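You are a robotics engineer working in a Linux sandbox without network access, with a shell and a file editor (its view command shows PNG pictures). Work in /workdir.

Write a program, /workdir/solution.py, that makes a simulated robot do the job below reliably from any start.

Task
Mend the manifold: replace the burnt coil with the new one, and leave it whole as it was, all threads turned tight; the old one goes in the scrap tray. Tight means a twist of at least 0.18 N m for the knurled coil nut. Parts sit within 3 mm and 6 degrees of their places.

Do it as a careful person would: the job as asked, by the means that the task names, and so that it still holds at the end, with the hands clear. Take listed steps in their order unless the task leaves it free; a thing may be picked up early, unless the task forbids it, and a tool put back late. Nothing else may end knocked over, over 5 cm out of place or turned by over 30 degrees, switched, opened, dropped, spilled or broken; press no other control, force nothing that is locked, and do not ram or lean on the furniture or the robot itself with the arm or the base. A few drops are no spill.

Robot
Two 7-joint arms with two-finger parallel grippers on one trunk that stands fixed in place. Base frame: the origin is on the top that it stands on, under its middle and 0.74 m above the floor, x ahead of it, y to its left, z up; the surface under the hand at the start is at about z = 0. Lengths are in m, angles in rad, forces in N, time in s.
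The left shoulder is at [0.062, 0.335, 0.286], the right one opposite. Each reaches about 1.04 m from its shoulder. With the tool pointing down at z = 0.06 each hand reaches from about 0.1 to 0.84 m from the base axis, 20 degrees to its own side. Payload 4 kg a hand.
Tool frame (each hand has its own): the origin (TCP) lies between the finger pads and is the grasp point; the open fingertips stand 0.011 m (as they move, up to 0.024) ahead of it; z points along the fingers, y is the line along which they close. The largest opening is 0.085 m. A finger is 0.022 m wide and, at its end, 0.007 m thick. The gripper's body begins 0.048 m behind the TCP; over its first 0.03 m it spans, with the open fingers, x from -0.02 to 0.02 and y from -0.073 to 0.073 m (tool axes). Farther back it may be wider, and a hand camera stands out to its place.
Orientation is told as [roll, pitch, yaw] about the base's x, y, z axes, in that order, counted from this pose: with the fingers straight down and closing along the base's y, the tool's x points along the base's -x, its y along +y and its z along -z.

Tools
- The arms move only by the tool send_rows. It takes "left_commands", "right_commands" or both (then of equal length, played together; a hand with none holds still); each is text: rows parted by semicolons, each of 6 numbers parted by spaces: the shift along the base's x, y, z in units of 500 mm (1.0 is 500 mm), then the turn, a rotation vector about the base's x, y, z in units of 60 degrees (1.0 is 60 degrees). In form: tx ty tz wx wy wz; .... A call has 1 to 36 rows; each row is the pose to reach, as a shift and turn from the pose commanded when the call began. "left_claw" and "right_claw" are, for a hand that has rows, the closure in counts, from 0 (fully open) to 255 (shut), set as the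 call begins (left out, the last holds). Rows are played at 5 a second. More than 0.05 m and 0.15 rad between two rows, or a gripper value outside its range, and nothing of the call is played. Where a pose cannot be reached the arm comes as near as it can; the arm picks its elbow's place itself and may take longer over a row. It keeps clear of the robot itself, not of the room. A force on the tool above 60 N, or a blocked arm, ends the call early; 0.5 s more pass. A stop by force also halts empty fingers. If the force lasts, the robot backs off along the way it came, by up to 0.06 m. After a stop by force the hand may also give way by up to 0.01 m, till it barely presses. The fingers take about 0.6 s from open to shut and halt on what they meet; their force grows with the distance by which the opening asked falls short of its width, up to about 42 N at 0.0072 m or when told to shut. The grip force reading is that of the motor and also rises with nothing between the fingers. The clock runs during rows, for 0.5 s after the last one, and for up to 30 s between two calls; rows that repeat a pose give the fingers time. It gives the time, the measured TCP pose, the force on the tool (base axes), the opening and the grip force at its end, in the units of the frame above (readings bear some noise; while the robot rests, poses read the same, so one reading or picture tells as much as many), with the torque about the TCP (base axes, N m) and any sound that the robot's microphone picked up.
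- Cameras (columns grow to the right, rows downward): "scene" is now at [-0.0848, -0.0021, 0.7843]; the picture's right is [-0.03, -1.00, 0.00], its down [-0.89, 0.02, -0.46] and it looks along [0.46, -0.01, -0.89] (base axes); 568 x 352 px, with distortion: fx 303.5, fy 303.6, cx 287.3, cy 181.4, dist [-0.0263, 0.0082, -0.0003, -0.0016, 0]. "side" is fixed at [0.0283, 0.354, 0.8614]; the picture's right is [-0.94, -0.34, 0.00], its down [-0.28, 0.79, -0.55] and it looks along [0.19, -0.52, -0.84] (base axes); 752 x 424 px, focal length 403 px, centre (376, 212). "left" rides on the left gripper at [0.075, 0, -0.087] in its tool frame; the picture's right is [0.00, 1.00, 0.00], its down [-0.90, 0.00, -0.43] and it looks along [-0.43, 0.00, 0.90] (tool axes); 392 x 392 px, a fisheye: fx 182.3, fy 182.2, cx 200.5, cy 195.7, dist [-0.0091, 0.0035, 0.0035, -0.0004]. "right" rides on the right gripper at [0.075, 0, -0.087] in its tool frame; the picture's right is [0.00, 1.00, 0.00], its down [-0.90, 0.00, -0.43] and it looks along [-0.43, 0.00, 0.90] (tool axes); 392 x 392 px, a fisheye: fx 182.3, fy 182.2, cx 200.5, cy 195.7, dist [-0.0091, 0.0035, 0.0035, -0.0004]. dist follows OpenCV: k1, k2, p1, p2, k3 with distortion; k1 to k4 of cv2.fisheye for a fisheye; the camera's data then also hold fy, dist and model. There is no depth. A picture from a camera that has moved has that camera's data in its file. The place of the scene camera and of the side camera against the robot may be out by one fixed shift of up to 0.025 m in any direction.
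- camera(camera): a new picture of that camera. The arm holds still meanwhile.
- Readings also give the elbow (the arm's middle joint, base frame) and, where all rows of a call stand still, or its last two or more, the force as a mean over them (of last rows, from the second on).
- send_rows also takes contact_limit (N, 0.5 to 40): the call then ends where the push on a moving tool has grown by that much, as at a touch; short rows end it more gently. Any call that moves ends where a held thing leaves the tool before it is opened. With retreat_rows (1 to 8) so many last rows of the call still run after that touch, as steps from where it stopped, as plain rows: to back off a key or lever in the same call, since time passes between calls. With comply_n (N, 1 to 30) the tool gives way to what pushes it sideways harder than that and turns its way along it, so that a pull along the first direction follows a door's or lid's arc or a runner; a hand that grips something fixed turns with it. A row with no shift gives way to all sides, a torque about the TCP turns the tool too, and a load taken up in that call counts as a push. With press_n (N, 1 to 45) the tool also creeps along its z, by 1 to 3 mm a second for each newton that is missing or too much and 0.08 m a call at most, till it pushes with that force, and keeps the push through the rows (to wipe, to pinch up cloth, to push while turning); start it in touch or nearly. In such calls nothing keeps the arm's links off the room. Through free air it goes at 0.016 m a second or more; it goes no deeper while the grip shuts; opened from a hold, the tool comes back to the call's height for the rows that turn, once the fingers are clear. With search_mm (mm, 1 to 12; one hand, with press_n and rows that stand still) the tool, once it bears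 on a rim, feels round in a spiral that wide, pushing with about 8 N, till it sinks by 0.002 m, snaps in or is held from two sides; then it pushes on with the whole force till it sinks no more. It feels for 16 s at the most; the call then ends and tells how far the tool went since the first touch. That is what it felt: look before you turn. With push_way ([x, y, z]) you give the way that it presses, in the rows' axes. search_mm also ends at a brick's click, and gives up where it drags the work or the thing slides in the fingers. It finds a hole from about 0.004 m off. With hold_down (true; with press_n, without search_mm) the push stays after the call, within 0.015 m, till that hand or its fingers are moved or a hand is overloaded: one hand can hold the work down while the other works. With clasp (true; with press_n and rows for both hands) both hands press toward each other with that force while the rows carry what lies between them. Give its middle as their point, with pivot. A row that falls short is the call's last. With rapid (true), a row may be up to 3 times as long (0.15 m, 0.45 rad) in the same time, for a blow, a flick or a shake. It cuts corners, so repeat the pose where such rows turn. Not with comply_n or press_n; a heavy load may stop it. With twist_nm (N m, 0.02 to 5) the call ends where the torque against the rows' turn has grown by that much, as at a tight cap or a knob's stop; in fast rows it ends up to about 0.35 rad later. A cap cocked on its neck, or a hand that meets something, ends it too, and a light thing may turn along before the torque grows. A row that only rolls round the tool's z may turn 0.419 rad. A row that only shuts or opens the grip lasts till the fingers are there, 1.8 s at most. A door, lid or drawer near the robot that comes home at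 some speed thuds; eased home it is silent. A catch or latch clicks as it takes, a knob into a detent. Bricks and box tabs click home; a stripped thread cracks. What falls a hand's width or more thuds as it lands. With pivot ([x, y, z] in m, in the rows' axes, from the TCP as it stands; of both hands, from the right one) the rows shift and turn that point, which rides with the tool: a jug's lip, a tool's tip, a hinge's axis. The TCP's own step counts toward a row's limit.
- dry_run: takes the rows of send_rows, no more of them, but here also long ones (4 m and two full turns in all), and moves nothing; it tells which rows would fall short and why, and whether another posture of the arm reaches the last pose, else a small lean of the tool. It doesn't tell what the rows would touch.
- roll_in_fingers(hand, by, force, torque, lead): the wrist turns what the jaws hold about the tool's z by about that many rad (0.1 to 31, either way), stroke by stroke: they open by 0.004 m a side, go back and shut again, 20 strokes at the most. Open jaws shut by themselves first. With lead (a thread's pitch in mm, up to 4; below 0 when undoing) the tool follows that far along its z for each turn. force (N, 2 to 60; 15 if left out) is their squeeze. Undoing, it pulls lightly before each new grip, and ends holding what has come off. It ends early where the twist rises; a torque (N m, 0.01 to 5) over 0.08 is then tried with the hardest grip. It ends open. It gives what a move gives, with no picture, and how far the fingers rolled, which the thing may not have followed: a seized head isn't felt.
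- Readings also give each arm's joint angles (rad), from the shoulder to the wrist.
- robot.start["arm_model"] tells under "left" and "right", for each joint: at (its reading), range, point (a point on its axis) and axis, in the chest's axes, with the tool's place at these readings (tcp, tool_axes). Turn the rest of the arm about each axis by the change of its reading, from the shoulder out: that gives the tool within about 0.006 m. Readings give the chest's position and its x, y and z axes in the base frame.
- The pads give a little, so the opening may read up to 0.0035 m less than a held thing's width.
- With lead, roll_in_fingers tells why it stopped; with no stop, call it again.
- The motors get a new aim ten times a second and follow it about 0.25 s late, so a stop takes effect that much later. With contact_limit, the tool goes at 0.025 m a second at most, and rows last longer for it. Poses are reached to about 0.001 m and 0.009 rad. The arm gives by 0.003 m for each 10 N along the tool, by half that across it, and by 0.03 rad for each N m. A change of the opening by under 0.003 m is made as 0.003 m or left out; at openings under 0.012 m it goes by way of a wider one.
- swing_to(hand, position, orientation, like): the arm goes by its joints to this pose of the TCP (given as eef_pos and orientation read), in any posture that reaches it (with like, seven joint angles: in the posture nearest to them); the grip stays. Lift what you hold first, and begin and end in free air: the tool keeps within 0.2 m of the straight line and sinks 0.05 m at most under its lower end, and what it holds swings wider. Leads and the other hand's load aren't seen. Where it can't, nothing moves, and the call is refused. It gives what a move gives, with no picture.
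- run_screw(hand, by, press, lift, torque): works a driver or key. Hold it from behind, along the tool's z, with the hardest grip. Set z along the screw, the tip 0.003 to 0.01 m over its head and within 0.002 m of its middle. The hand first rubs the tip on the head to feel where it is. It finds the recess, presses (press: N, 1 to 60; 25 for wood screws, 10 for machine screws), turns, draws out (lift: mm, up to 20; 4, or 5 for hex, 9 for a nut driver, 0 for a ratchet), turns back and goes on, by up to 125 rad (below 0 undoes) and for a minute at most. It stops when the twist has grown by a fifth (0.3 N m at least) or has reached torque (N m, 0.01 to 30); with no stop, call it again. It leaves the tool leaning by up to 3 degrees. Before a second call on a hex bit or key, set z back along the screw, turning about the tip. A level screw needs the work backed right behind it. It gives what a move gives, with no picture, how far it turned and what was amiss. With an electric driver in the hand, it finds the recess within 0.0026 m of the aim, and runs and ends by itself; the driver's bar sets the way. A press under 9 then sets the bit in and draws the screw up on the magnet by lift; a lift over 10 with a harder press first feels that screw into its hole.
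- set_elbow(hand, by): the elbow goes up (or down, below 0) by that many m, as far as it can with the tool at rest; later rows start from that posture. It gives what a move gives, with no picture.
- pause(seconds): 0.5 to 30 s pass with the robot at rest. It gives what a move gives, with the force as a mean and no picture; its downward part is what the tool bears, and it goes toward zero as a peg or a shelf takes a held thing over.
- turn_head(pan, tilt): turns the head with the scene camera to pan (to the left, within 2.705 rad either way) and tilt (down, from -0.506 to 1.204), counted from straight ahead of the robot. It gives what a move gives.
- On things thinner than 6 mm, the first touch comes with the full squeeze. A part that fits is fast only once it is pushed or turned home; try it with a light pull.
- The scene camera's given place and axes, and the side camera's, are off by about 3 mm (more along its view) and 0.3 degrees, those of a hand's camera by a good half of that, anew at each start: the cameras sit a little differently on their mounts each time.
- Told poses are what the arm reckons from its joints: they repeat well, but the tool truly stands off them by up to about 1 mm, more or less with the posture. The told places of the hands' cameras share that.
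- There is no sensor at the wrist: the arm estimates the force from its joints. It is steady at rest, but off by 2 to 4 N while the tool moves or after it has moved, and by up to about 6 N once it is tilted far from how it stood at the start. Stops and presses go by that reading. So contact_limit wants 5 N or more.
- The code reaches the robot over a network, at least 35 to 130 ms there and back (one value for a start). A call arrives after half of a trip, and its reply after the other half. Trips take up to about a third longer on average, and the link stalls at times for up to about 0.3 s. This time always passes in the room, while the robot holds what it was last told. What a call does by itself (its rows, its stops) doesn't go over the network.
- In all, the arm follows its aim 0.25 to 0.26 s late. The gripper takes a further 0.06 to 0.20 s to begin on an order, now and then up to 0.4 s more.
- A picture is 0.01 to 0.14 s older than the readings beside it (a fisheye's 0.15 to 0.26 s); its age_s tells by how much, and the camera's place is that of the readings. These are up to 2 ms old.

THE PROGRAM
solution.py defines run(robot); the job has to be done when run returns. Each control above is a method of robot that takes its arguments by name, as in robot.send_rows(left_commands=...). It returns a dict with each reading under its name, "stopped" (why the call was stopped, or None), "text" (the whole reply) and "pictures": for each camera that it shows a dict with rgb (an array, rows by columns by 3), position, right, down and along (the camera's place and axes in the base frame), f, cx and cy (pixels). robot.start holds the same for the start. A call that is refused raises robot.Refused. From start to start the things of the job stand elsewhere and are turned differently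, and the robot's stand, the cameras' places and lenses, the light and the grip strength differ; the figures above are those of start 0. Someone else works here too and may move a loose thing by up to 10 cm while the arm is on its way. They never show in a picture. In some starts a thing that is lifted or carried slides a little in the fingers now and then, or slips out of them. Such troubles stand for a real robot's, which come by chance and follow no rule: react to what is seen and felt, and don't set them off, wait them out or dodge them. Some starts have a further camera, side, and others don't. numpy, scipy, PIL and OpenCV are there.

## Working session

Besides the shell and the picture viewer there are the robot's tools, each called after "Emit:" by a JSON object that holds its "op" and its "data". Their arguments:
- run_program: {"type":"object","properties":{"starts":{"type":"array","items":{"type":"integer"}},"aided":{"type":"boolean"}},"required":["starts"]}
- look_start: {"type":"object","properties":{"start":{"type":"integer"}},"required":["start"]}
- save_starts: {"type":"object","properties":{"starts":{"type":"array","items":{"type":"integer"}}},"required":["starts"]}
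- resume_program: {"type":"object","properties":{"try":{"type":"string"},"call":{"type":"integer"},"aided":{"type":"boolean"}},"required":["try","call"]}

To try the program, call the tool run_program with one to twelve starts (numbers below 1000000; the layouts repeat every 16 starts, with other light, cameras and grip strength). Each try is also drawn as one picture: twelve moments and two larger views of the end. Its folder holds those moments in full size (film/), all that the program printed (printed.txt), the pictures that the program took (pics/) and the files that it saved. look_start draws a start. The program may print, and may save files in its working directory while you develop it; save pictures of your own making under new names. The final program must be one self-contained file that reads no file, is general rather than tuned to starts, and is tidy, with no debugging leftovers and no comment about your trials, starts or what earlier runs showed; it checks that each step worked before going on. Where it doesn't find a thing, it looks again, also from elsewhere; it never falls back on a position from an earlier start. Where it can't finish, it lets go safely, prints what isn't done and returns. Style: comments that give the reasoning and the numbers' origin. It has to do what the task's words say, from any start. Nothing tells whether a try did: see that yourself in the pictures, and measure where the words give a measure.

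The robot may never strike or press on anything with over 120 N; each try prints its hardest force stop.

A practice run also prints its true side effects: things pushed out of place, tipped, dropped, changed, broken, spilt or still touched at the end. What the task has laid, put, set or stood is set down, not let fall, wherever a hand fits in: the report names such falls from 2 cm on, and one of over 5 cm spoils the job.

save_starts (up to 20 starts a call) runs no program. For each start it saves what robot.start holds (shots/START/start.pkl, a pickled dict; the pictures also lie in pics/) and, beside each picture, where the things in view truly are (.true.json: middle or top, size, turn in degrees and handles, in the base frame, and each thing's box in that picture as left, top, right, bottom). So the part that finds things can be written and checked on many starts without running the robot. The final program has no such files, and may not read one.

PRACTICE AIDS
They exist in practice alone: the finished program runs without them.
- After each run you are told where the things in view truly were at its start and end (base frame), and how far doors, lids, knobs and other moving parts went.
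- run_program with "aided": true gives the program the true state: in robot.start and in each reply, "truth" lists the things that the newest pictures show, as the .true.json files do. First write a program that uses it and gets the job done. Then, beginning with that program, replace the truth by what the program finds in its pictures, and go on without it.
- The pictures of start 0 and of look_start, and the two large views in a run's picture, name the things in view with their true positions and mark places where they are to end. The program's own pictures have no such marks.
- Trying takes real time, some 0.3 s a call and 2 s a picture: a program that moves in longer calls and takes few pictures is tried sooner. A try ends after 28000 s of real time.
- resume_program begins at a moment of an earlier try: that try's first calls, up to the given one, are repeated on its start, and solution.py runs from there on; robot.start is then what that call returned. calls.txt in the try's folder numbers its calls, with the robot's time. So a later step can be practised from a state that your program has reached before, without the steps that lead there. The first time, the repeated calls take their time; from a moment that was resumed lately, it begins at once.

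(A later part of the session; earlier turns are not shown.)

```bash
cd /workdir; cat src/0_doc.py src/a_head.py src/b_models.py
```

```text
"""Mend the manifold: swap its burnt coil for the new one.

The stem carries the coil, over it the knurled nut, and on top a push-fit drain elbow. The program
pulls off the elbow, unscrews the nut, lays the burnt coil in the scrap tray, and then fits the new
coil, the nut and the elbow in turn. Last it tries the blue coil's nut, since all threads are to be tight.

Things are found by matching their shapes to the pictures of the hand cameras, which are the only
ones near enough for fits of under a millimetre. A part is looked for anew before each grip and after
each fit, so one that was moved, or has slipped and tumbled, is picked up from where it lies now.
"""
import functools
import itertools
import re
from collections import namedtuple

import cv2
import numpy as np
from numpy.linalg import inv, norm
from scipy import ndimage
from scipy.spatial.transform import Rotation

# ---------------------------------------------------------------- geometry
# Poses are 4 x 4 matrices in the base frame.

MM = 1e-3
X, Y, Z = np.eye(3)
TOOL_DOWN = np.diag([-1.0, 1.0, -1.0])  # the tool's axes at roll = pitch = yaw = 0


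def rot(vector):
    return Rotation.from_rotvec(vector).as_matrix()


def rotvec(matrix):
    return Rotation.from_matrix(matrix).as_rotvec()


def wrap(angle):
    return (angle + np.pi) % (2 * np.pi) - np.pi


def heading(angle):
    return np.array([np.cos(angle), np.sin(angle), 0.0])


def pose(place=(0, 0, 0), axes=np.eye(3)):
    matrix = np.eye(4)
    matrix[:3, :3], matrix[:3, 3] = axes, place
    return matrix


def placed(at, points):
    return points @ at[:3, :3].T + at[:3, 3]


def shifted(at, by):
    return pose(by) @ at


def turned(at, by):
    """The pose turned about its own origin by a rotation vector in base axes."""
    return pose(at[:3, 3], rot(by) @ at[:3, :3])


def swung(at, place, angle):
    """The pose turned about the vertical through a place."""
    return pose(place, rot(Z * angle)) @ shifted(at, -place)


def apart(a, b):
    """Distance and angle between two poses."""
    return norm(a[:3, 3] - b[:3, 3]), norm(rotvec(a[:3, :3] @ b[:3, :3].T))


def righting(axis):
    """The smallest turn that makes `axis` point up."""
    about = np.cross(axis, Z)
    return about / max(norm(about), 1e-9) * np.arctan2(norm(about), axis[2])


def tilt(at):
    """A thing's angle from upright."""
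    return np.arccos(np.clip(at[2, 2], -1, 1))


def lean(at):
    """A tool's angle from pointing straight down."""
    return np.pi - tilt(at)


def levelled(at):
    """The pose tipped onto the face that is most nearly down."""
    up = at[:3, abs(at[2, :3]).argmax()]
    return turned(at, righting(up * np.sign(up[2])))


def tool(place, yaw, tip=(0, 0, 0)):
    """A tool pose: fingers down, turned by `yaw`, then by the rotation vector `tip`."""
    return pose(place, rot(tip) @ rot(Z * yaw) @ TOOL_DOWN)


def yaw_and_tip(at):
    tip = -righting(-at[:3, 2])
    level = rot(-tip) @ at[:3, :3] @ TOOL_DOWN
    return np.arctan2(level[1, 0], level[0, 0]), tip


# ---------------------------------------------------------------- shapes
# Sizes are in mm, measured in close pictures of the things.


class Solid:
    """A convex prism: a polygon across `axis`, drawn out over `span`."""

    def __init__(self, polygon, axis, span, paint, smooth=False):
        def spatial(flat, along):
            return np.roll(np.column_stack([np.full(len(flat), along), flat]), axis, 1)

        polygon = np.array(polygon, float)
        low, high = (spatial(polygon, end) * MM for end in span)
        step = np.roll(polygon, -1, 0) - polygon
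        sides = spatial(step[:, ::-1] * [1, -1] / norm(step, axis=1)[:, None], 0.0)
        cap = np.eye(3)[axis]
        self.paint = paint
        self.corners = np.vstack([low, high])
        self.normals = np.vstack([sides, -cap, cap])
        self.offsets = (self.normals @ self.corners.T).max(1)
        # An edge is its two ends and, on a round side, the two faces that meet in it:
        # there it shows only where it is the outline.
        self.edges = []
        for i in range(len(polygon)):
            faces = (sides[i - 1], sides[i]) if smooth else (0 * cap, 0 * cap)
            self.edges += [(low[i], high[i], *faces)]
            self.edges += [(ring[i - 1], ring[i], 0 * cap, 0 * cap) for ring in (low, high)]


def box(x, y, z, paint=None):
    (x0, x1), (y0, y1) = sorted(x), sorted(y)
    return Solid([(x0, y0), (x1, y0), (x1, y1), (x0, y1)], 2, sorted(z), paint)


def rod(middle, radius, axis, span, paint=None):
    angles = np.arange(16) * np.pi / 8
    ring = radius * 1.01 * np.column_stack([np.cos(angles), np.sin(angles)])  # 1.01: same area
    return Solid(middle + ring, axis, sorted(span), paint, smooth=True)


def both(half, middle=0.0):
    return middle - half, middle + half


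class Shape:
    """Solids that move together, with points along their edges for matching pictures."""

    def __init__(self, solids, spacing=1.5 * MM):
        self.solids, self.paints = solids, [s.paint for s in solids]
        self.corners = np.vstack([s.corners for s in solids])
        self.normals = np.vstack([s.normals for s in solids])
        # Shrunk by a hair, so that no solid hides its own edges.
        self.offsets = np.concatenate([s.offsets for s in solids]) - 0.02 * MM
        self.first = np.cumsum([0] + [len(s.normals) for s in solids[:-1]])
        rows = []
        for a, b, *faces in (edge for s in solids for edge in s.edges):
            count = round(norm(b - a) / spacing)
            rows += [(a + (b - a) * (k + 0.5) / count, (b - a) / count, *faces) for k in range(count)]
        self.points, self.steps, *self.faces = np.array(rows).transpose(1, 0, 2)

    def cast(self, at, eye, targets):
        """Where the rays from `eye` first meet the shape (1 is at the target), and in which solid."""
        rate = (targets - eye) @ at[:3, :3] @ self.normals.T + 1e-12
        way = (self.offsets - self.normals @ placed(inv(at), eye)) / rate
        enter = np.maximum.reduceat(np.where(rate < 0, way, 0), self.first, -1)
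        leave = np.minimum.reduceat(np.where(rate > 0, way, np.inf), self.first, -1)
        enter[enter >= leave] = np.inf
        return enter.min(-1), enter.argmin(-1)

    def distance(self, at, points):
        """How far the points stay outside the shape, at the least."""
        points = placed(inv(at), points)
        near = np.all((points > self.corners.min(0) - 0.02) & (points < self.corners.max(0) + 0.02), axis=1)
        return np.maximum.reduceat(points[near] @ self.normals.T - self.offsets, self.first, -1).min(initial=0.02)

    def foot(self, at):
        return placed(at, self.corners)[:, 2].min()


# The parts have their origin on the bore at half height, z up the stem, y to the manifold's back.
def coil_solids(band, body, x=0.0, z=0.0):
    solids = [box(both(16.5, x), both(12.1), both(17.4, z), band),
              box(both(9.6, x), (-21, -16.8), (z + 1.2, z + 12.1), body)]  # the plug
    for side in (-1, 1):
        solids += [box(both(14.8, x), (side * 12.1, side * 16.8), both(15.1, z), body),
                   box(both(0.5, x + side * 6.1), (-28, -21), (z + 4.4, z + 10.2), "pin"),
                   rod((x, 0), 4.7, 2, (z + side * 17.4, z + side * 17.5), "black")]
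    return solids


def nut_solids(x=0.0, z=0.0):
    return [rod((x, 0), 12.8, 2, both(6, z), "white"),
            rod((x, 0), 3.6, 2, (z + 6, z + 6.1), "bore"),
            rod((x, 0), 3.6, 2, (z - 6, z - 6.1), "bore")]


def elbow_solids(x=0.0, z=0.0):
    return [rod((x, 0), 7.8, 2, (z - 9.8, z + 8.7), "green"),
            rod((z + 5.2, x), 3.5, 1, (0, 21.6), "green"),  # the spout
            rod((x, 0), 3.4, 2, (z - 9.8, z - 9.9), "black")]


# The manifold's origin is under its middle. The blue coil's stack is at +x and never changes.
STEM = 42
COIL_SEAT, NUT_SEAT, ELBOW_SEAT, STEM_TOP = 60, 83.7, 103.3, 104


def manifold_solids():
    return [box(both(88), both(52), (0, 10), "grey"),
            box(both(64), both(13.6), (10, 34.5), "brass"),
            box(both(66), (17.6, 20.9), (10, 53.2), "wall"),
            rod((0, 22), 3.6, 0, both(80.9), "brass"),
            rod((22, 0), 8.3, 1, (-20, 0), "brass"),
            rod((22, 0), 3.2, 1, (-31.3, 0), "brass"),
            rod((-STEM, 0), 4.3, 2, (34.5, 87.4), "wall"),
            rod((-STEM, 0), 2.8, 2, (87.4, STEM_TOP), "brass"),
            *coil_solids("steel", "blue", STEM, COIL_SEAT),
            *nut_solids(STEM, NUT_SEAT), *elbow_solids(STEM, ELBOW_SEAT)]


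TRAY_FLOOR = 4


def tray_solids():
    return ([box(both(62), both(52), (0, TRAY_FLOOR), "red")]
            + [box((s * 62, s * 65), both(55), (0, 30), "red") for s in (-1, 1)]
            + [box(both(62), (s * 52, s * 55), (0, 30), "red") for s in (-1, 1)])


def fingertip(opening):
    """How far the fingertips stand ahead of the TCP: they ride on 57 mm links."""
    return np.sqrt(0.0571 ** 2 - (opening / 2 - 0.0049) ** 2) - 0.032


def hand_solids(opening):
    """The gripper in its tool frame: pads, finger backs, links and body."""
    half, tip = opening / 2 / MM, fingertip(opening) / MM
    solids = [box(both(20), both(45), (-78, -48)), rod((0, 0), 46, 2, (-150, -78))]
    for side in (-1, 1):
        solids += [box(both(11), (side * half, side * (half + 8)), (tip - 40, tip)),
                   box(both(11), (side * (half + 8), side * (half + 17)), (tip - 45, tip - 12)),
                   box(both(20), (side * (half + 2), side * (half / 4 + 62)), (-78, tip - 40))]
    return solids


CAMERA, CAMERA_AXIS = np.array([[0.075, 0, -0.087], [-0.43, 0, 0.9]])  # in the tool's frame


@functools.cache
def hand_outline(opening):
    """Points all over the gripper, its camera and the wrist behind them."""
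    body, flange, *fingers = hand_solids(opening)
    camera, wrist = box((40, 100), both(22), (-125, -72)), rod((0, 0), 48, 2, (-360, -150))
    shapes = Shape([body, flange, camera, wrist], 8 * MM), Shape(fingers, 3 * MM)
    return np.vstack([points for shape in shapes for points in (shape.corners, shape.points)])
```

```bash
cd /workdir; cat src/c_vision.py src/d_things.py
```

```text
# ---------------------------------------------------------------- seeing

# The table in 4 mm cells, as far as the arms work on it.
CELL = 0.004
GRID = np.stack(np.meshgrid(np.arange(-0.12, 0.64, CELL), np.arange(-0.85, 0.85, CELL), [0.0],
                            indexing="ij"), -1)[:, :, 0]

# Colours as log ratios to the table around them, which takes out light and colour cast:
# mean and spread of brightness, red over green and blue over green.
PAINTS = {
    "table": ((0, 0, -0.005), (0.15, 0.025, 0.035)),
    "black": ((-1.5, 0.08, 0.03), (0.65, 0.1, 0.15)),
    "burnt": ((-1.7, 0.36, -0.1), (0.5, 0.16, 0.16)),
    "steel": ((-0.25, 0.11, -0.13), (0.45, 0.06, 0.1)),
    "white": ((-0.15, 0.09, -0.015), (0.4, 0.033, 0.037)),
    "bore": ((-0.9, 0.11, -0.03), (0.55, 0.1, 0.16)),
    "green": ((-0.9, -0.55, -0.31), (0.43, 0.22, 0.14)),
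    "blue": ((-0.95, -0.17, 0.53), (0.43, 0.2, 0.23)),
    "brass": ((-0.55, 0.27, -0.65), (0.48, 0.09, 0.23)),
    "pin": ((-0.7, 0.16, -0.19), (0.6, 0.13, 0.22)),
    "grey": ((-0.07, 0.075, 0.055), (0.25, 0.025, 0.035)),
    "wall": ((-0.9, 0.08, 0.06), (0.65, 0.1, 0.16)),
    "red": ((-0.9, 1.0, 0.05), (0.6, 0.37, 0.09)),
}
SLOTS = 8  # edge directions told apart


def unshaded(tone):
    """Shade is warmer than direct light, so colour goes with brightness: take that out."""
    return tone - np.float32([0, -0.06, 0.13]) * tone[..., :1].clip(-1, 0.5)


def blur(image, sigma):
    return cv2.GaussianBlur(image, (0, 0), sigma)


def sample(image, pixels):
    pixels = pixels.astype(np.float32)
    return cv2.remap(image, pixels[..., 0], pixels[..., 1], cv2.INTER_LINEAR)


class View:
    """A picture with its camera, and the things known to stand in the way."""

    def __init__(self, picture, screens=(), trim=np.zeros(6)):
        self.picture, self.screens = picture, list(screens)
        self.aim(trim)
        rgb = picture["rgb"].astype(np.float32)
        smooth = blur(rgb, 0.6)
        gain = np.sqrt(150 / (blur(rgb, 3).mean(-1, keepdims=True) + 10))  # edges are fainter in the dark
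        self.slopes = [cv2.Sobel(smooth, -1, *order, ksize=1) / 2 * gain for order in ((1, 0), (0, 1))]
        self.tone = self.relative_tone(rgb)
        self.evidence = self.weigh()

    def aim(self, trim):
        """Place the camera; `trim` is its shift and turn on its mount, in its own axes."""
        axes = np.column_stack([self.picture[key] for key in ("right", "down", "along")])
        # Calibrated against touch, the pictures are taken from 1.3 mm higher and pitched by 0.007 rad.
        self.eye = self.picture["position"] + axes @ trim[:3] + Z * 1.3 * MM
        self.axes = axes @ rot(trim[3:] + X * 0.007)

    def project(self, points):
        """Pixels by the fisheye model. Its centre counts from a pixel's corner, arrays from the middle."""
        camera = self.picture
        x, y, z = np.moveaxis((points - self.eye) @ self.axes, -1, 0)
        off = np.hypot(x, y) + 1e-12
        angle = np.arctan2(off, z)
        scale = angle * np.polyval([*camera["dist"][3::-1], 1], angle ** 2) / off
        return np.stack([camera["cx"] + camera["f"] * x * scale,
                         camera["cy"] + camera["fy"] * y * scale], -1) - 0.5

    def sees(self, points, screens=(), among=True):
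        radius = len(self.picture["rgb"]) / 2  # of the round picture, whose rim is dark
        clear = (norm(self.project(points) - radius, axis=-1) < radius - 10) & among
        for shape, at in [*self.screens, *screens]:
            clear[clear] = shape.cast(at, self.eye, points[clear])[0] > 1
        return clear

    def relative_tone(self, rgb):
        """Colours against the table's, which is the commonest bright one in front of the robot."""
        r, g, b = np.moveaxis(np.log(rgb + 10), -1, 0)
        tone = np.dstack([(r + g + b) / 3, r - g, b - g])
        smooth = blur(tone, 1.5)
        near = GRID[(abs(GRID[..., 0] - 0.15) < 0.17) & (norm((GRID - self.eye)[..., :2], axis=-1) < 0.5)]
        seen = sample(smooth, self.project(near)[:, None])[:, 0]
        seen = seen[seen[:, 0] > np.log(70)]
        steps = np.linspace(-0.5, 0.5, 101)
        counts = blur(np.histogram2d(seen[:, 1], seen[:, 2], [steps, steps])[0], 1.5)
        hue = steps[list(np.unravel_index(counts.argmax(), counts.shape))] + 0.005
        table = ((norm(smooth[..., 1:] - hue, axis=-1) < 0.05) & (smooth[..., 0] > np.log(60))).astype(float)
        weight = blur(table, 15)
        light = blur(table * tone[..., 0], 15) + 0.02 * np.median(seen[:, 0] if len(seen) else 5)
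        return (tone - np.dstack([light / (weight + 0.02), *(np.full_like(light, h) for h in hue)])).astype(np.float32)

    def weigh(self):
        """Per pixel: how much it speaks for an edge of each direction, and for each paint."""
        layers = []
        size = norm(np.stack(self.slopes), axis=(0, -1))
        for angle in np.arange(SLOTS) * np.pi / SLOTS:
            across = norm(self.slopes[0] * np.cos(angle) + self.slopes[1] * np.sin(angle), axis=-1)
            strength = np.maximum(2 * across ** 2 - size ** 2, 0)  # nil beyond 45 degrees off
            layers.append(1.5 * strength / (strength + 15 ** 2) - 0.4)
        # Any colour may turn up on a thing (glare, blur) or in the background.
        stray = 0.3
        tone = unshaded(self.tone)
        density = [np.exp(-0.5 * (((tone - mean) / spread) ** 2).sum(-1)) / (15.7 * spread.prod())
                   for mean, spread in np.float32(list(PAINTS.values()))]
        background = 0.5 * density[0] + 0.5 * np.mean(density, 0) + stray
        layers += [np.clip(np.log((d + stray) / background) / 2, -1, 1) for d in density]
        return np.stack(layers, -1, dtype=np.float16)

    def edges(self, shape, at, screens=()):
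        """The shape's visible edge points: places, pixels, normals and lengths in the picture."""
        sight = placed(inv(at), self.eye) - shape.points
        keep = np.prod([(sight * face).sum(1) for face in shape.faces], 0) <= 0
        points, steps = placed(at, shape.points[keep]), shape.steps[keep] @ at[:3, :3].T
        keep = (shape.cast(at, self.eye, points)[0] > 0.998) & self.sees(points, screens)
        points, steps = points[keep], steps[keep]
        pixels = self.project(points)
        along = (self.project(points + steps / 10) - pixels) * 10
        lengths = norm(along, axis=1) + 1e-9
        return points, pixels, along[:, ::-1] * [-1, 1] / lengths[:, None], lengths

    def marks(self, shape, at, screens=()):
        """What the shape would show at this pose: pixels, their evidence layers and weights."""
        _, pixels, normals, lengths = self.edges(shape, at, screens)
        slots = np.rint(np.arctan2(normals[:, 1], normals[:, 0]) / np.pi * SLOTS).astype(int) % SLOTS
        # Paint is sampled by a square net of rays over the shape.
        corners = placed(at, shape.corners)
        ahead = corners.mean(0) - self.eye
        right = np.cross(self.axes[:, 1], ahead)
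        frame = np.array([v / norm(v) for v in (right, np.cross(ahead, right), ahead)])
        flat = (corners - self.eye) @ frame.T
        flat = flat[:, :2] / flat[:, 2:]
        mesh = np.sqrt(np.prod(np.ptp(flat, axis=0)) / 300)
        u, v = np.meshgrid(*(np.arange(f.min() + mesh / 2, f.max(), mesh) for f in flat.T))
        rays = np.column_stack([u.ravel(), v.ravel(), np.ones(u.size)]) @ frame
        way, solid = shape.cast(at, self.eye, self.eye + rays)
        hit = np.isfinite(way)
        points = self.eye + rays[hit] * way[hit, None]
        keep = self.sees(points, screens)
        paints = np.array([SLOTS + list(PAINTS).index(p) for p in shape.paints])[solid[hit][keep]]
        area = (mesh * self.picture["f"]) ** 2
        return (np.vstack([pixels, self.project(points[keep])]), np.r_[slots, paints],
                np.r_[lengths, np.full(len(paints), area / 4)])


def score(shape, at, views, screens=()):
    """The evidence for a pose, in all and per unit of what should show (-1 to 1)."""
    total, weight = 0.0, 1e-6
    for view in views:
        pixels, layers, weights = view.marks(shape, at, screens)
        u, v = np.rint(pixels).astype(int).T
        total += weights @ view.evidence[v, u, layers]
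        weight += weights.sum()
    return total, total / weight


def search(shape, poses, shifts, views, screens=(), keep=6):
    """Try every pose at every shift; return the best ones that differ from each other."""
    middle = poses[0][:3, 3]
    totals = np.zeros((len(poses), len(shifts)))
    for view in views:
        # Over so short a way a shift just slides the picture.
        spread = blur(np.float32(view.evidence), 0.8)
        height, width, depth = spread.shape
        slide = np.rint(view.project(middle + shifts) - view.project(middle)).astype(int)
        slides, which = np.unique(slide @ [depth, depth * width], return_inverse=True)
        for total, at in zip(totals, poses):
            pixels, layers, weights = view.marks(shape, at, screens)
            cells = np.rint(pixels).astype(int) @ [depth, depth * width] + layers
            total += (weights @ spread.take(cells[:, None] + slides, mode="clip"))[which]
    found = []
    for k in np.argsort(-totals.max(1)):
        at = shifted(poses[k], shifts[totals[k].argmax()])
        if all(apart(at, other)[1] > 0.6 for other in found):
            found.append(at)
        if len(found) == keep:
            break
    return found


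def patches(views, paint, size, height, where):
    """The places at that height that show most of a paint, `size` apart, best first."""
    points = GRID + Z * height
    layer = SLOTS + list(PAINTS).index(paint)
    total = sum(sample(np.float32(view.evidence[..., layer]), view.project(points)).clip(0)
                * view.sees(points, among=where) for view in views)
    total = blur(total, size / 6 / CELL)
    peaks = (total == ndimage.maximum_filter(total, int(size / CELL))) & (total > 0.02)
    return points[peaks][np.argsort(-total[peaks])]


def disc(radius):
    return cv2.getStructuringElement(cv2.MORPH_ELLIPSE, (2 * int(radius / CELL) + 1,) * 2)


def bare_table(view):
    """The cells seen to be bare: wide, smooth stretches of the table's colour."""
    tone = blur(sample(view.tone, view.project(GRID)), 1.0)
    hue = norm(unshaded(tone)[..., 1:], axis=-1)  # the table is within 0.04 or so, white paper 0.06 or more off
    rough = norm(np.gradient(tone, axis=(0, 1)), axis=(0, -1))
    smooth = view.sees(GRID, among=(rough < 0.03) & (hue < 0.1) & (tone[..., 0] > -0.8))
    stretches, count = ndimage.label(cv2.morphologyEx(np.uint8(smooth), cv2.MORPH_OPEN, disc(0.012)))
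    area = ndimage.sum(hue < 0.04, stretches, np.arange(count + 1)) * CELL ** 2
    return (area > 0.1 ** 2)[stretches] & (stretches > 0)


def nearest_edges(view, pixels, normals, reach):
    """Offset along each normal to the likeliest edge in the picture, and that edge's strength."""
    offsets = np.linspace(-2.5, 2.5, 21) * reach
    line = pixels[:, None] + offsets[:, None] * normals[:, None]
    slope = norm(sum(sample(s, line) * n[:, None, None] for s, n in zip(view.slopes, normals.T)), axis=-1)
    before, here, after = slope[:, :-2], slope[:, 1:-1], slope[:, 2:]
    merit = here * (here >= before) * (here > after) * np.exp(-(offsets[1:-1] / reach) ** 2 / 4.5)
    best = np.arange(len(line)), merit.argmax(1)
    bend = np.minimum(before - 2 * here + after, -1e-6)
    peak = offsets[1:-1] + np.clip((before - after) / bend / 2, -1, 1) * reach / 4
    return peak[best], np.where(merit[best] > 0, here[best], 0)


def fit(shape, at, views, freedom, screens=(), trim=None, reaches=(3, 2.5, 2, 1.5, 1.2, 1, 1, 1)):
    """Pull the shape's edges onto those in the pictures (robust Gauss-Newton).

    `freedom` is the expected error of the pose: shift along and turn about the base's axes.
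    Given `trim`, the mounting of the views' camera is solved for too, in place.
    """
    # A hand camera sits within about 1.5 mm and 0.2 degrees of where it is told to be.
    mounting = np.repeat([1.5 * MM, 0.003], 3) * (trim is not None)
    stiffness = 1 / np.maximum(np.r_[freedom, mounting], 1e-7) ** 2
    change = np.r_[np.zeros(6), np.zeros(6) if trim is None else trim]
    for reach in reaches:
        normal, pull = np.diag(stiffness), -stiffness * change
        for view in views:
            if trim is not None:
                view.aim(trim)
            points, pixels, normals, lengths = view.edges(shape, at, screens)
            if not len(points):
                continue
            offsets, strengths = nearest_edges(view, pixels, normals, reach)
            rate = np.column_stack([((view.project(points + 1e-6 * axis) - pixels) * normals).sum(1) / 1e-6
                                    for axis in (X, Y, Z)])
            jacobian = np.hstack([rate, np.cross(points - at[:3, 3], rate), -rate @ view.axes,
                                  -np.cross(points - view.eye, rate) @ view.axes])
            weights = lengths / 2 * strengths ** 2 / (strengths ** 2 + 15 ** 2) / (1 + (offsets / reach) ** 2) ** 2
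            normal += jacobian.T @ (weights[:, None] * jacobian)
            pull += jacobian.T @ (weights * offsets)
        step = np.linalg.solve(normal, pull)
        change += step
        at = turned(shifted(at, step[:3]), step[3:6])
        if trim is not None:
            trim[:] = change[6:]
    return at


# ---------------------------------------------------------------- things

FACES = [np.eye(3), rot(X * np.pi)] + [rot(axis * np.pi / 2) for axis in (X, -X, Y, -Y)]
FLIPS = [pose(axes=rot(axis * np.pi)) for axis in (X, Y, Z)]
# A part that rests half on an 8 mm board or plate is tipped by about 22 degrees.
TIPS = [np.eye(3)] + [rot(axis * 0.38) for axis in (X, -X, Y, -Y)]
# Expected errors of a rough pose: shifts, then turns.
LEVEL = np.array([5 * MM, 5 * MM, 2 * MM, 0, 0, 0.1])
FREE = np.array([5 * MM, 5 * MM, 5 * MM, 0.25, 0.25, 0.25])


GAP = 0.016  # the jaws come to a part this much wider than it is
HOVER = 0.045  # the hand comes in along its own axis from this far off, and leaves upwards by as much
# Where jaws can close on a part: their direction, middle and width, the hand's angles about that
# direction, and how far the pads may be off the middle. Lengths are in mm.
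Span = namedtuple("Span", "across middle width angles play", defaults=(np.arange(24) * np.pi / 12, 5.5))
# One way to hold a part, with the tool's pose in the part's frame. With a `home` grip the hand points
# along the bore, as it must on the stem.
Grip = namedtuple("Grip", "at width home play gap", defaults=(False, 0.0, GAP))


def cheapest_first(choices):
    return [choice for _, choice in sorted(choices, key=lambda entry: entry[0])]


def yaws(count):
    return [rot(Z * angle) for angle in np.arange(count) * 2 * np.pi / count]


def lattice(radius, step, heights=(0.0,)):
    span = np.arange(-radius, radius + step / 2, step)
    return np.array(list(itertools.product(span, span, heights)))


class Thing:
    """Something that stands level on the table, with its origin at its foot.

    It is sought by a patch of one paint: `mark` is that patch's middle and `size` its width, in mm.
    """

    def __init__(self, name, solids, paint, mark, size, spacing=2.5):
        self.name, self.shape = name, Shape(solids, spacing * MM)
        self.paint, self.mark, self.size = paint, np.array(mark) * MM, size * MM
        self.at = None  # its pose, while that is known
        self.sure = False  # whether that pose goes back to a close look
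        self.last = np.array([0.2, 0.0, 0.0])  # where it was last; at first, the middle of the reach
        self.leads = []  # rough poses that remain to be looked at closely

    def lose(self):
        if self.at is not None:
            self.last = self.at[:3, 3]
        self.at, self.sure, self.leads = None, False, []

    def attitudes(self):
        return [pose(-yaw @ self.mark, yaw) for yaw in yaws(24)]

    def sightings(self, views, screens, where):
        """Rough poses from distant views: the best matches, and those nearest its last place, first."""
        found = []
        for place in patches(views, self.paint, self.size, self.mark[2], where):
            poses = [shifted(at, place) for at in self.attitudes()]
            at = search(self.shape, poses, lattice(0.03, 0.003), views, screens, keep=1)[0]
            at = fit(self.shape, at, views, LEVEL, screens, reaches=(2, 1.5, 1))
            total, share = score(self.shape, at, views, screens)
            if share > 0.15:
                found.append((-total * share * np.exp(-norm((at[:3, 3] - self.last)[:2]) / 0.3), at))
        return cheapest_first(found)

    def match(self, guess, views, screens):
        """The best pose within 24 mm and 0.45 rad of the guess, tipped as that is, and its score per unit."""
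        poses = [turned(guess, Z * angle) for angle in np.linspace(-0.45, 0.45, 9)]
        near = search(self.shape, poses, lattice(0.024, 0.002), views, screens, keep=1)
        fits = [fit(self.shape, at, views, LEVEL, screens) for at in (guess, *near)]
        at = max(fits, key=lambda at: score(self.shape, at, views, screens)[0])
        return at, score(self.shape, at, views, screens)[1]

    def measure_camera(self, guess, views, screens):
        """Fit the pose and the camera's mounting together, and aim the views by that. Returns both.

        Edges at other heights can trap the fit, so it starts with the camera at three heights.
        """
        guess, fits = self.match(guess, views, screens)[0], []
        for height in (0, 0.003, -0.003):
            trim = np.r_[views[0].axes[2] * height, 0, 0, 0]
            at = fit(self.shape, shifted(guess, -Z * guess[2, 3]), views, LEVEL * [1, 1, 0.1, 1, 1, 1], screens,
                     trim, reaches=(3, 3, 2, 2, 1.5, 1.5) + (1,) * 6)
            fits.append((-score(self.shape, at, views, screens)[0], (at, trim)))
        at, trim = cheapest_first(fits)[0]
        for view in views:
            view.aim(trim)
        return at, trim

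    def recognise(self, guess, views, screens):
        """The exact pose from close views, or None if it isn't there."""
        at, share = self.match(guess, views, screens)
        return shifted(at, -Z * at[2, 3]) if share > 0.35 else None


class Part(Thing):
    """A part of the stack on the stem.

    `seat` is the height of its middle there (mm). The first of its `spans` is the one to use on the
    stem, and the fingertips go `reach` (mm) beyond a span's middle. `push` (N) takes it down the stem.
    """

    def __init__(self, name, solids, paint, seat, spans, reach, push, is_round=False):
        self.half = np.ptp(Shape(solids).corners[:, 2]) / 2
        super().__init__(name, solids, paint, (0, 0, self.half / MM), 40, spacing=1.5)
        self.seat, self.push, self.round = seat * MM, push, is_round
        self.mounted = False  # whether it is on the stem
        self.home = False  # whether the hand has pushed, turned or set it where it belongs
        self.grips = []
        for across, middle, width, angles, play in spans:
            for sign, angle in itertools.product((1, -1), angles):
                ahead = rot(across * angle) @ (Y if across[2] else -Z)
                axes = np.column_stack([np.cross(sign * across, ahead), sign * across, ahead])
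                place = np.array(middle) * MM - ahead * (fingertip(width * MM) - reach * MM)
                home = width == spans[0].width and abs(ahead[2]) > 0.99
                self.grips.append(Grip(pose(place, axes), width * MM, home, play * MM))
        self.home_grips = [grip._replace(play=0.0) for grip in self.grips if grip.home]
        self.fitting_grips = self.home_grips  # less those that the arm turns out not to bring to the stem

    def attitudes(self):
        return [pose(axes=yaw @ face) for face in FACES[::2] for yaw in yaws(16)]

    def recognise(self, guess, views, screens):
        at, share = self.match(guess, views, screens)
        if not self.sure or share < 0.42 or apart(at, guess)[0] > 0.008:
            at = self.tumbled(guess, views, screens)
        if not self.round:
            at = self.right_way_round(at, views, screens)
        # A true match scores 0.35 to 0.9 per unit; knobs and other look-alikes stay under 0.25.
        total, share = score(self.shape, at, views, screens)
        return at if share > 0.3 and total > 30 else None

    def right_way_round(self, at, views, screens):
        """A coil is nearly a cube. Its plug makes 5 to 20 % of the score, and chance up to 3 %."""
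        flips = [fit(self.shape, at @ flip, views, LEVEL, screens, reaches=(2, 1.5, 1, 1)) for flip in FLIPS]
        return max([at, *flips], key=lambda p: score(self.shape, p, views, screens)[0] * (1.03 if p is at else 1))

    def tumbled(self, guess, views, screens):
        """The best pose near the guess, whichever way up."""
        shape = self.shape
        poses = [pose(guess[:3, 3], yaw @ tip @ face) for face in FACES for tip in TIPS for yaw in yaws(24)]
        found = search(shape, poses, lattice(0.018, 0.002, np.arange(-0.014, 0.04, 0.002)), views, screens, keep=8)
        fits = [fit(shape, at, views, FREE, screens) for at in (guess, *found)]
        fits += [fit(shape, levelled(at), views, LEVEL, screens, reaches=(2, 1.5, 1, 1)) for at in fits]
        if self.round:  # it looks alike both ways up, so it counts as upright unless known not to be
            up = guess[:3, 2] if self.sure else Z
            fits = [at @ FLIPS[0] if at[:3, 2] @ up < 0 else at for at in fits]

        def merit(at):
            # Of poses that look much alike, the level, the upright and the expected one are likelier.
            shift, turn = apart(at, guess)
            likely = [apart(at, levelled(at))[1] < 1e-3, tilt(at) < 0.5, shift < 0.004 and turn < 0.3]
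            return score(shape, at, views, screens)[0] * (1 + 0.06 * sum(likely)) * (shape.foot(at) > -0.005)

        return max(fits, key=merit)


class Room:
    """How high things stand on the table."""

    CLUTTER = 0.04  # for what isn't bare table, nor tall, nor known
    TALL = 0.28  # the leaflet on its stand is 0.265 high

    def __init__(self, things):
        self.things = things
        self.bare = np.zeros(GRID.shape[:2], bool)
        self.tall = np.full(self.bare.shape, self.TALL)

    def survey(self, views):
        self.bare = np.any([bare_table(view) for view in views], 0)
        self.tall[:] = 0
        # Beyond the robot's own columns and the known things, what hides a patch 0.2 m wide counts
        # as tall. The leaflet leans away from the robot, by 1 in 1.6; 1 in 2 leaves a margin.
        unknown = ~self.bare & (GRID[..., 0] > 0.12) & (self.heights(0.016, clutter=False) == 0)
        hidden = cv2.morphologyEx(np.uint8(unknown), cv2.MORPH_OPEN, disc(0.1)) > 0
        rows = np.arange(len(hidden))[:, None]
        depth = (rows - np.maximum.accumulate(np.where(hidden, 0, rows))) * CELL
        self.tall = np.minimum(2 * depth, self.TALL)

    def screens(self, *without):
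        return [(thing.shape, thing.at) for thing in self.things if thing.at is not None and thing not in without]

    def heights(self, margin, without=None, clutter=True):
        heights = np.maximum(self.tall, self.CLUTTER * ~self.bare * clutter)
        for shape, at in self.screens(without):
            for solid in shape.solids:
                corners = placed(at, solid.corners)
                outline = cv2.convexHull(np.int32(np.column_stack(cells(corners)[::-1])))
                block = cv2.fillConvexPoly(np.zeros_like(heights), outline, corners[:, 2].max())
                heights = np.maximum(heights, block)
        return cv2.dilate(heights, disc(margin))

    def space(self, part, at, grip):
        """By how much the hand clears all but the part: shut on it at that pose, and open on its way there."""
        shut, open_ = (hand_outline(round(grip.width + gap, 3)) for gap in (0, grip.gap))
        points = np.vstack([shut, *(open_ - Z * back for back in np.linspace(0, HOVER, 4))])
        return min([clearance(self.tall, at, points) + 0.004]
                   + [shape.distance(there, placed(at, points)) for shape, there in self.screens(part)])


def cells(points):
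    index = np.rint((points - GRID[0, 0]) / CELL).astype(int)
    return tuple(index[..., k].clip(0, GRID.shape[k] - 1) for k in (0, 1))


def clearance(heights, at, points):
    points = placed(at, points)
    return (points[:, 2] - heights[cells(points)]).min()
```

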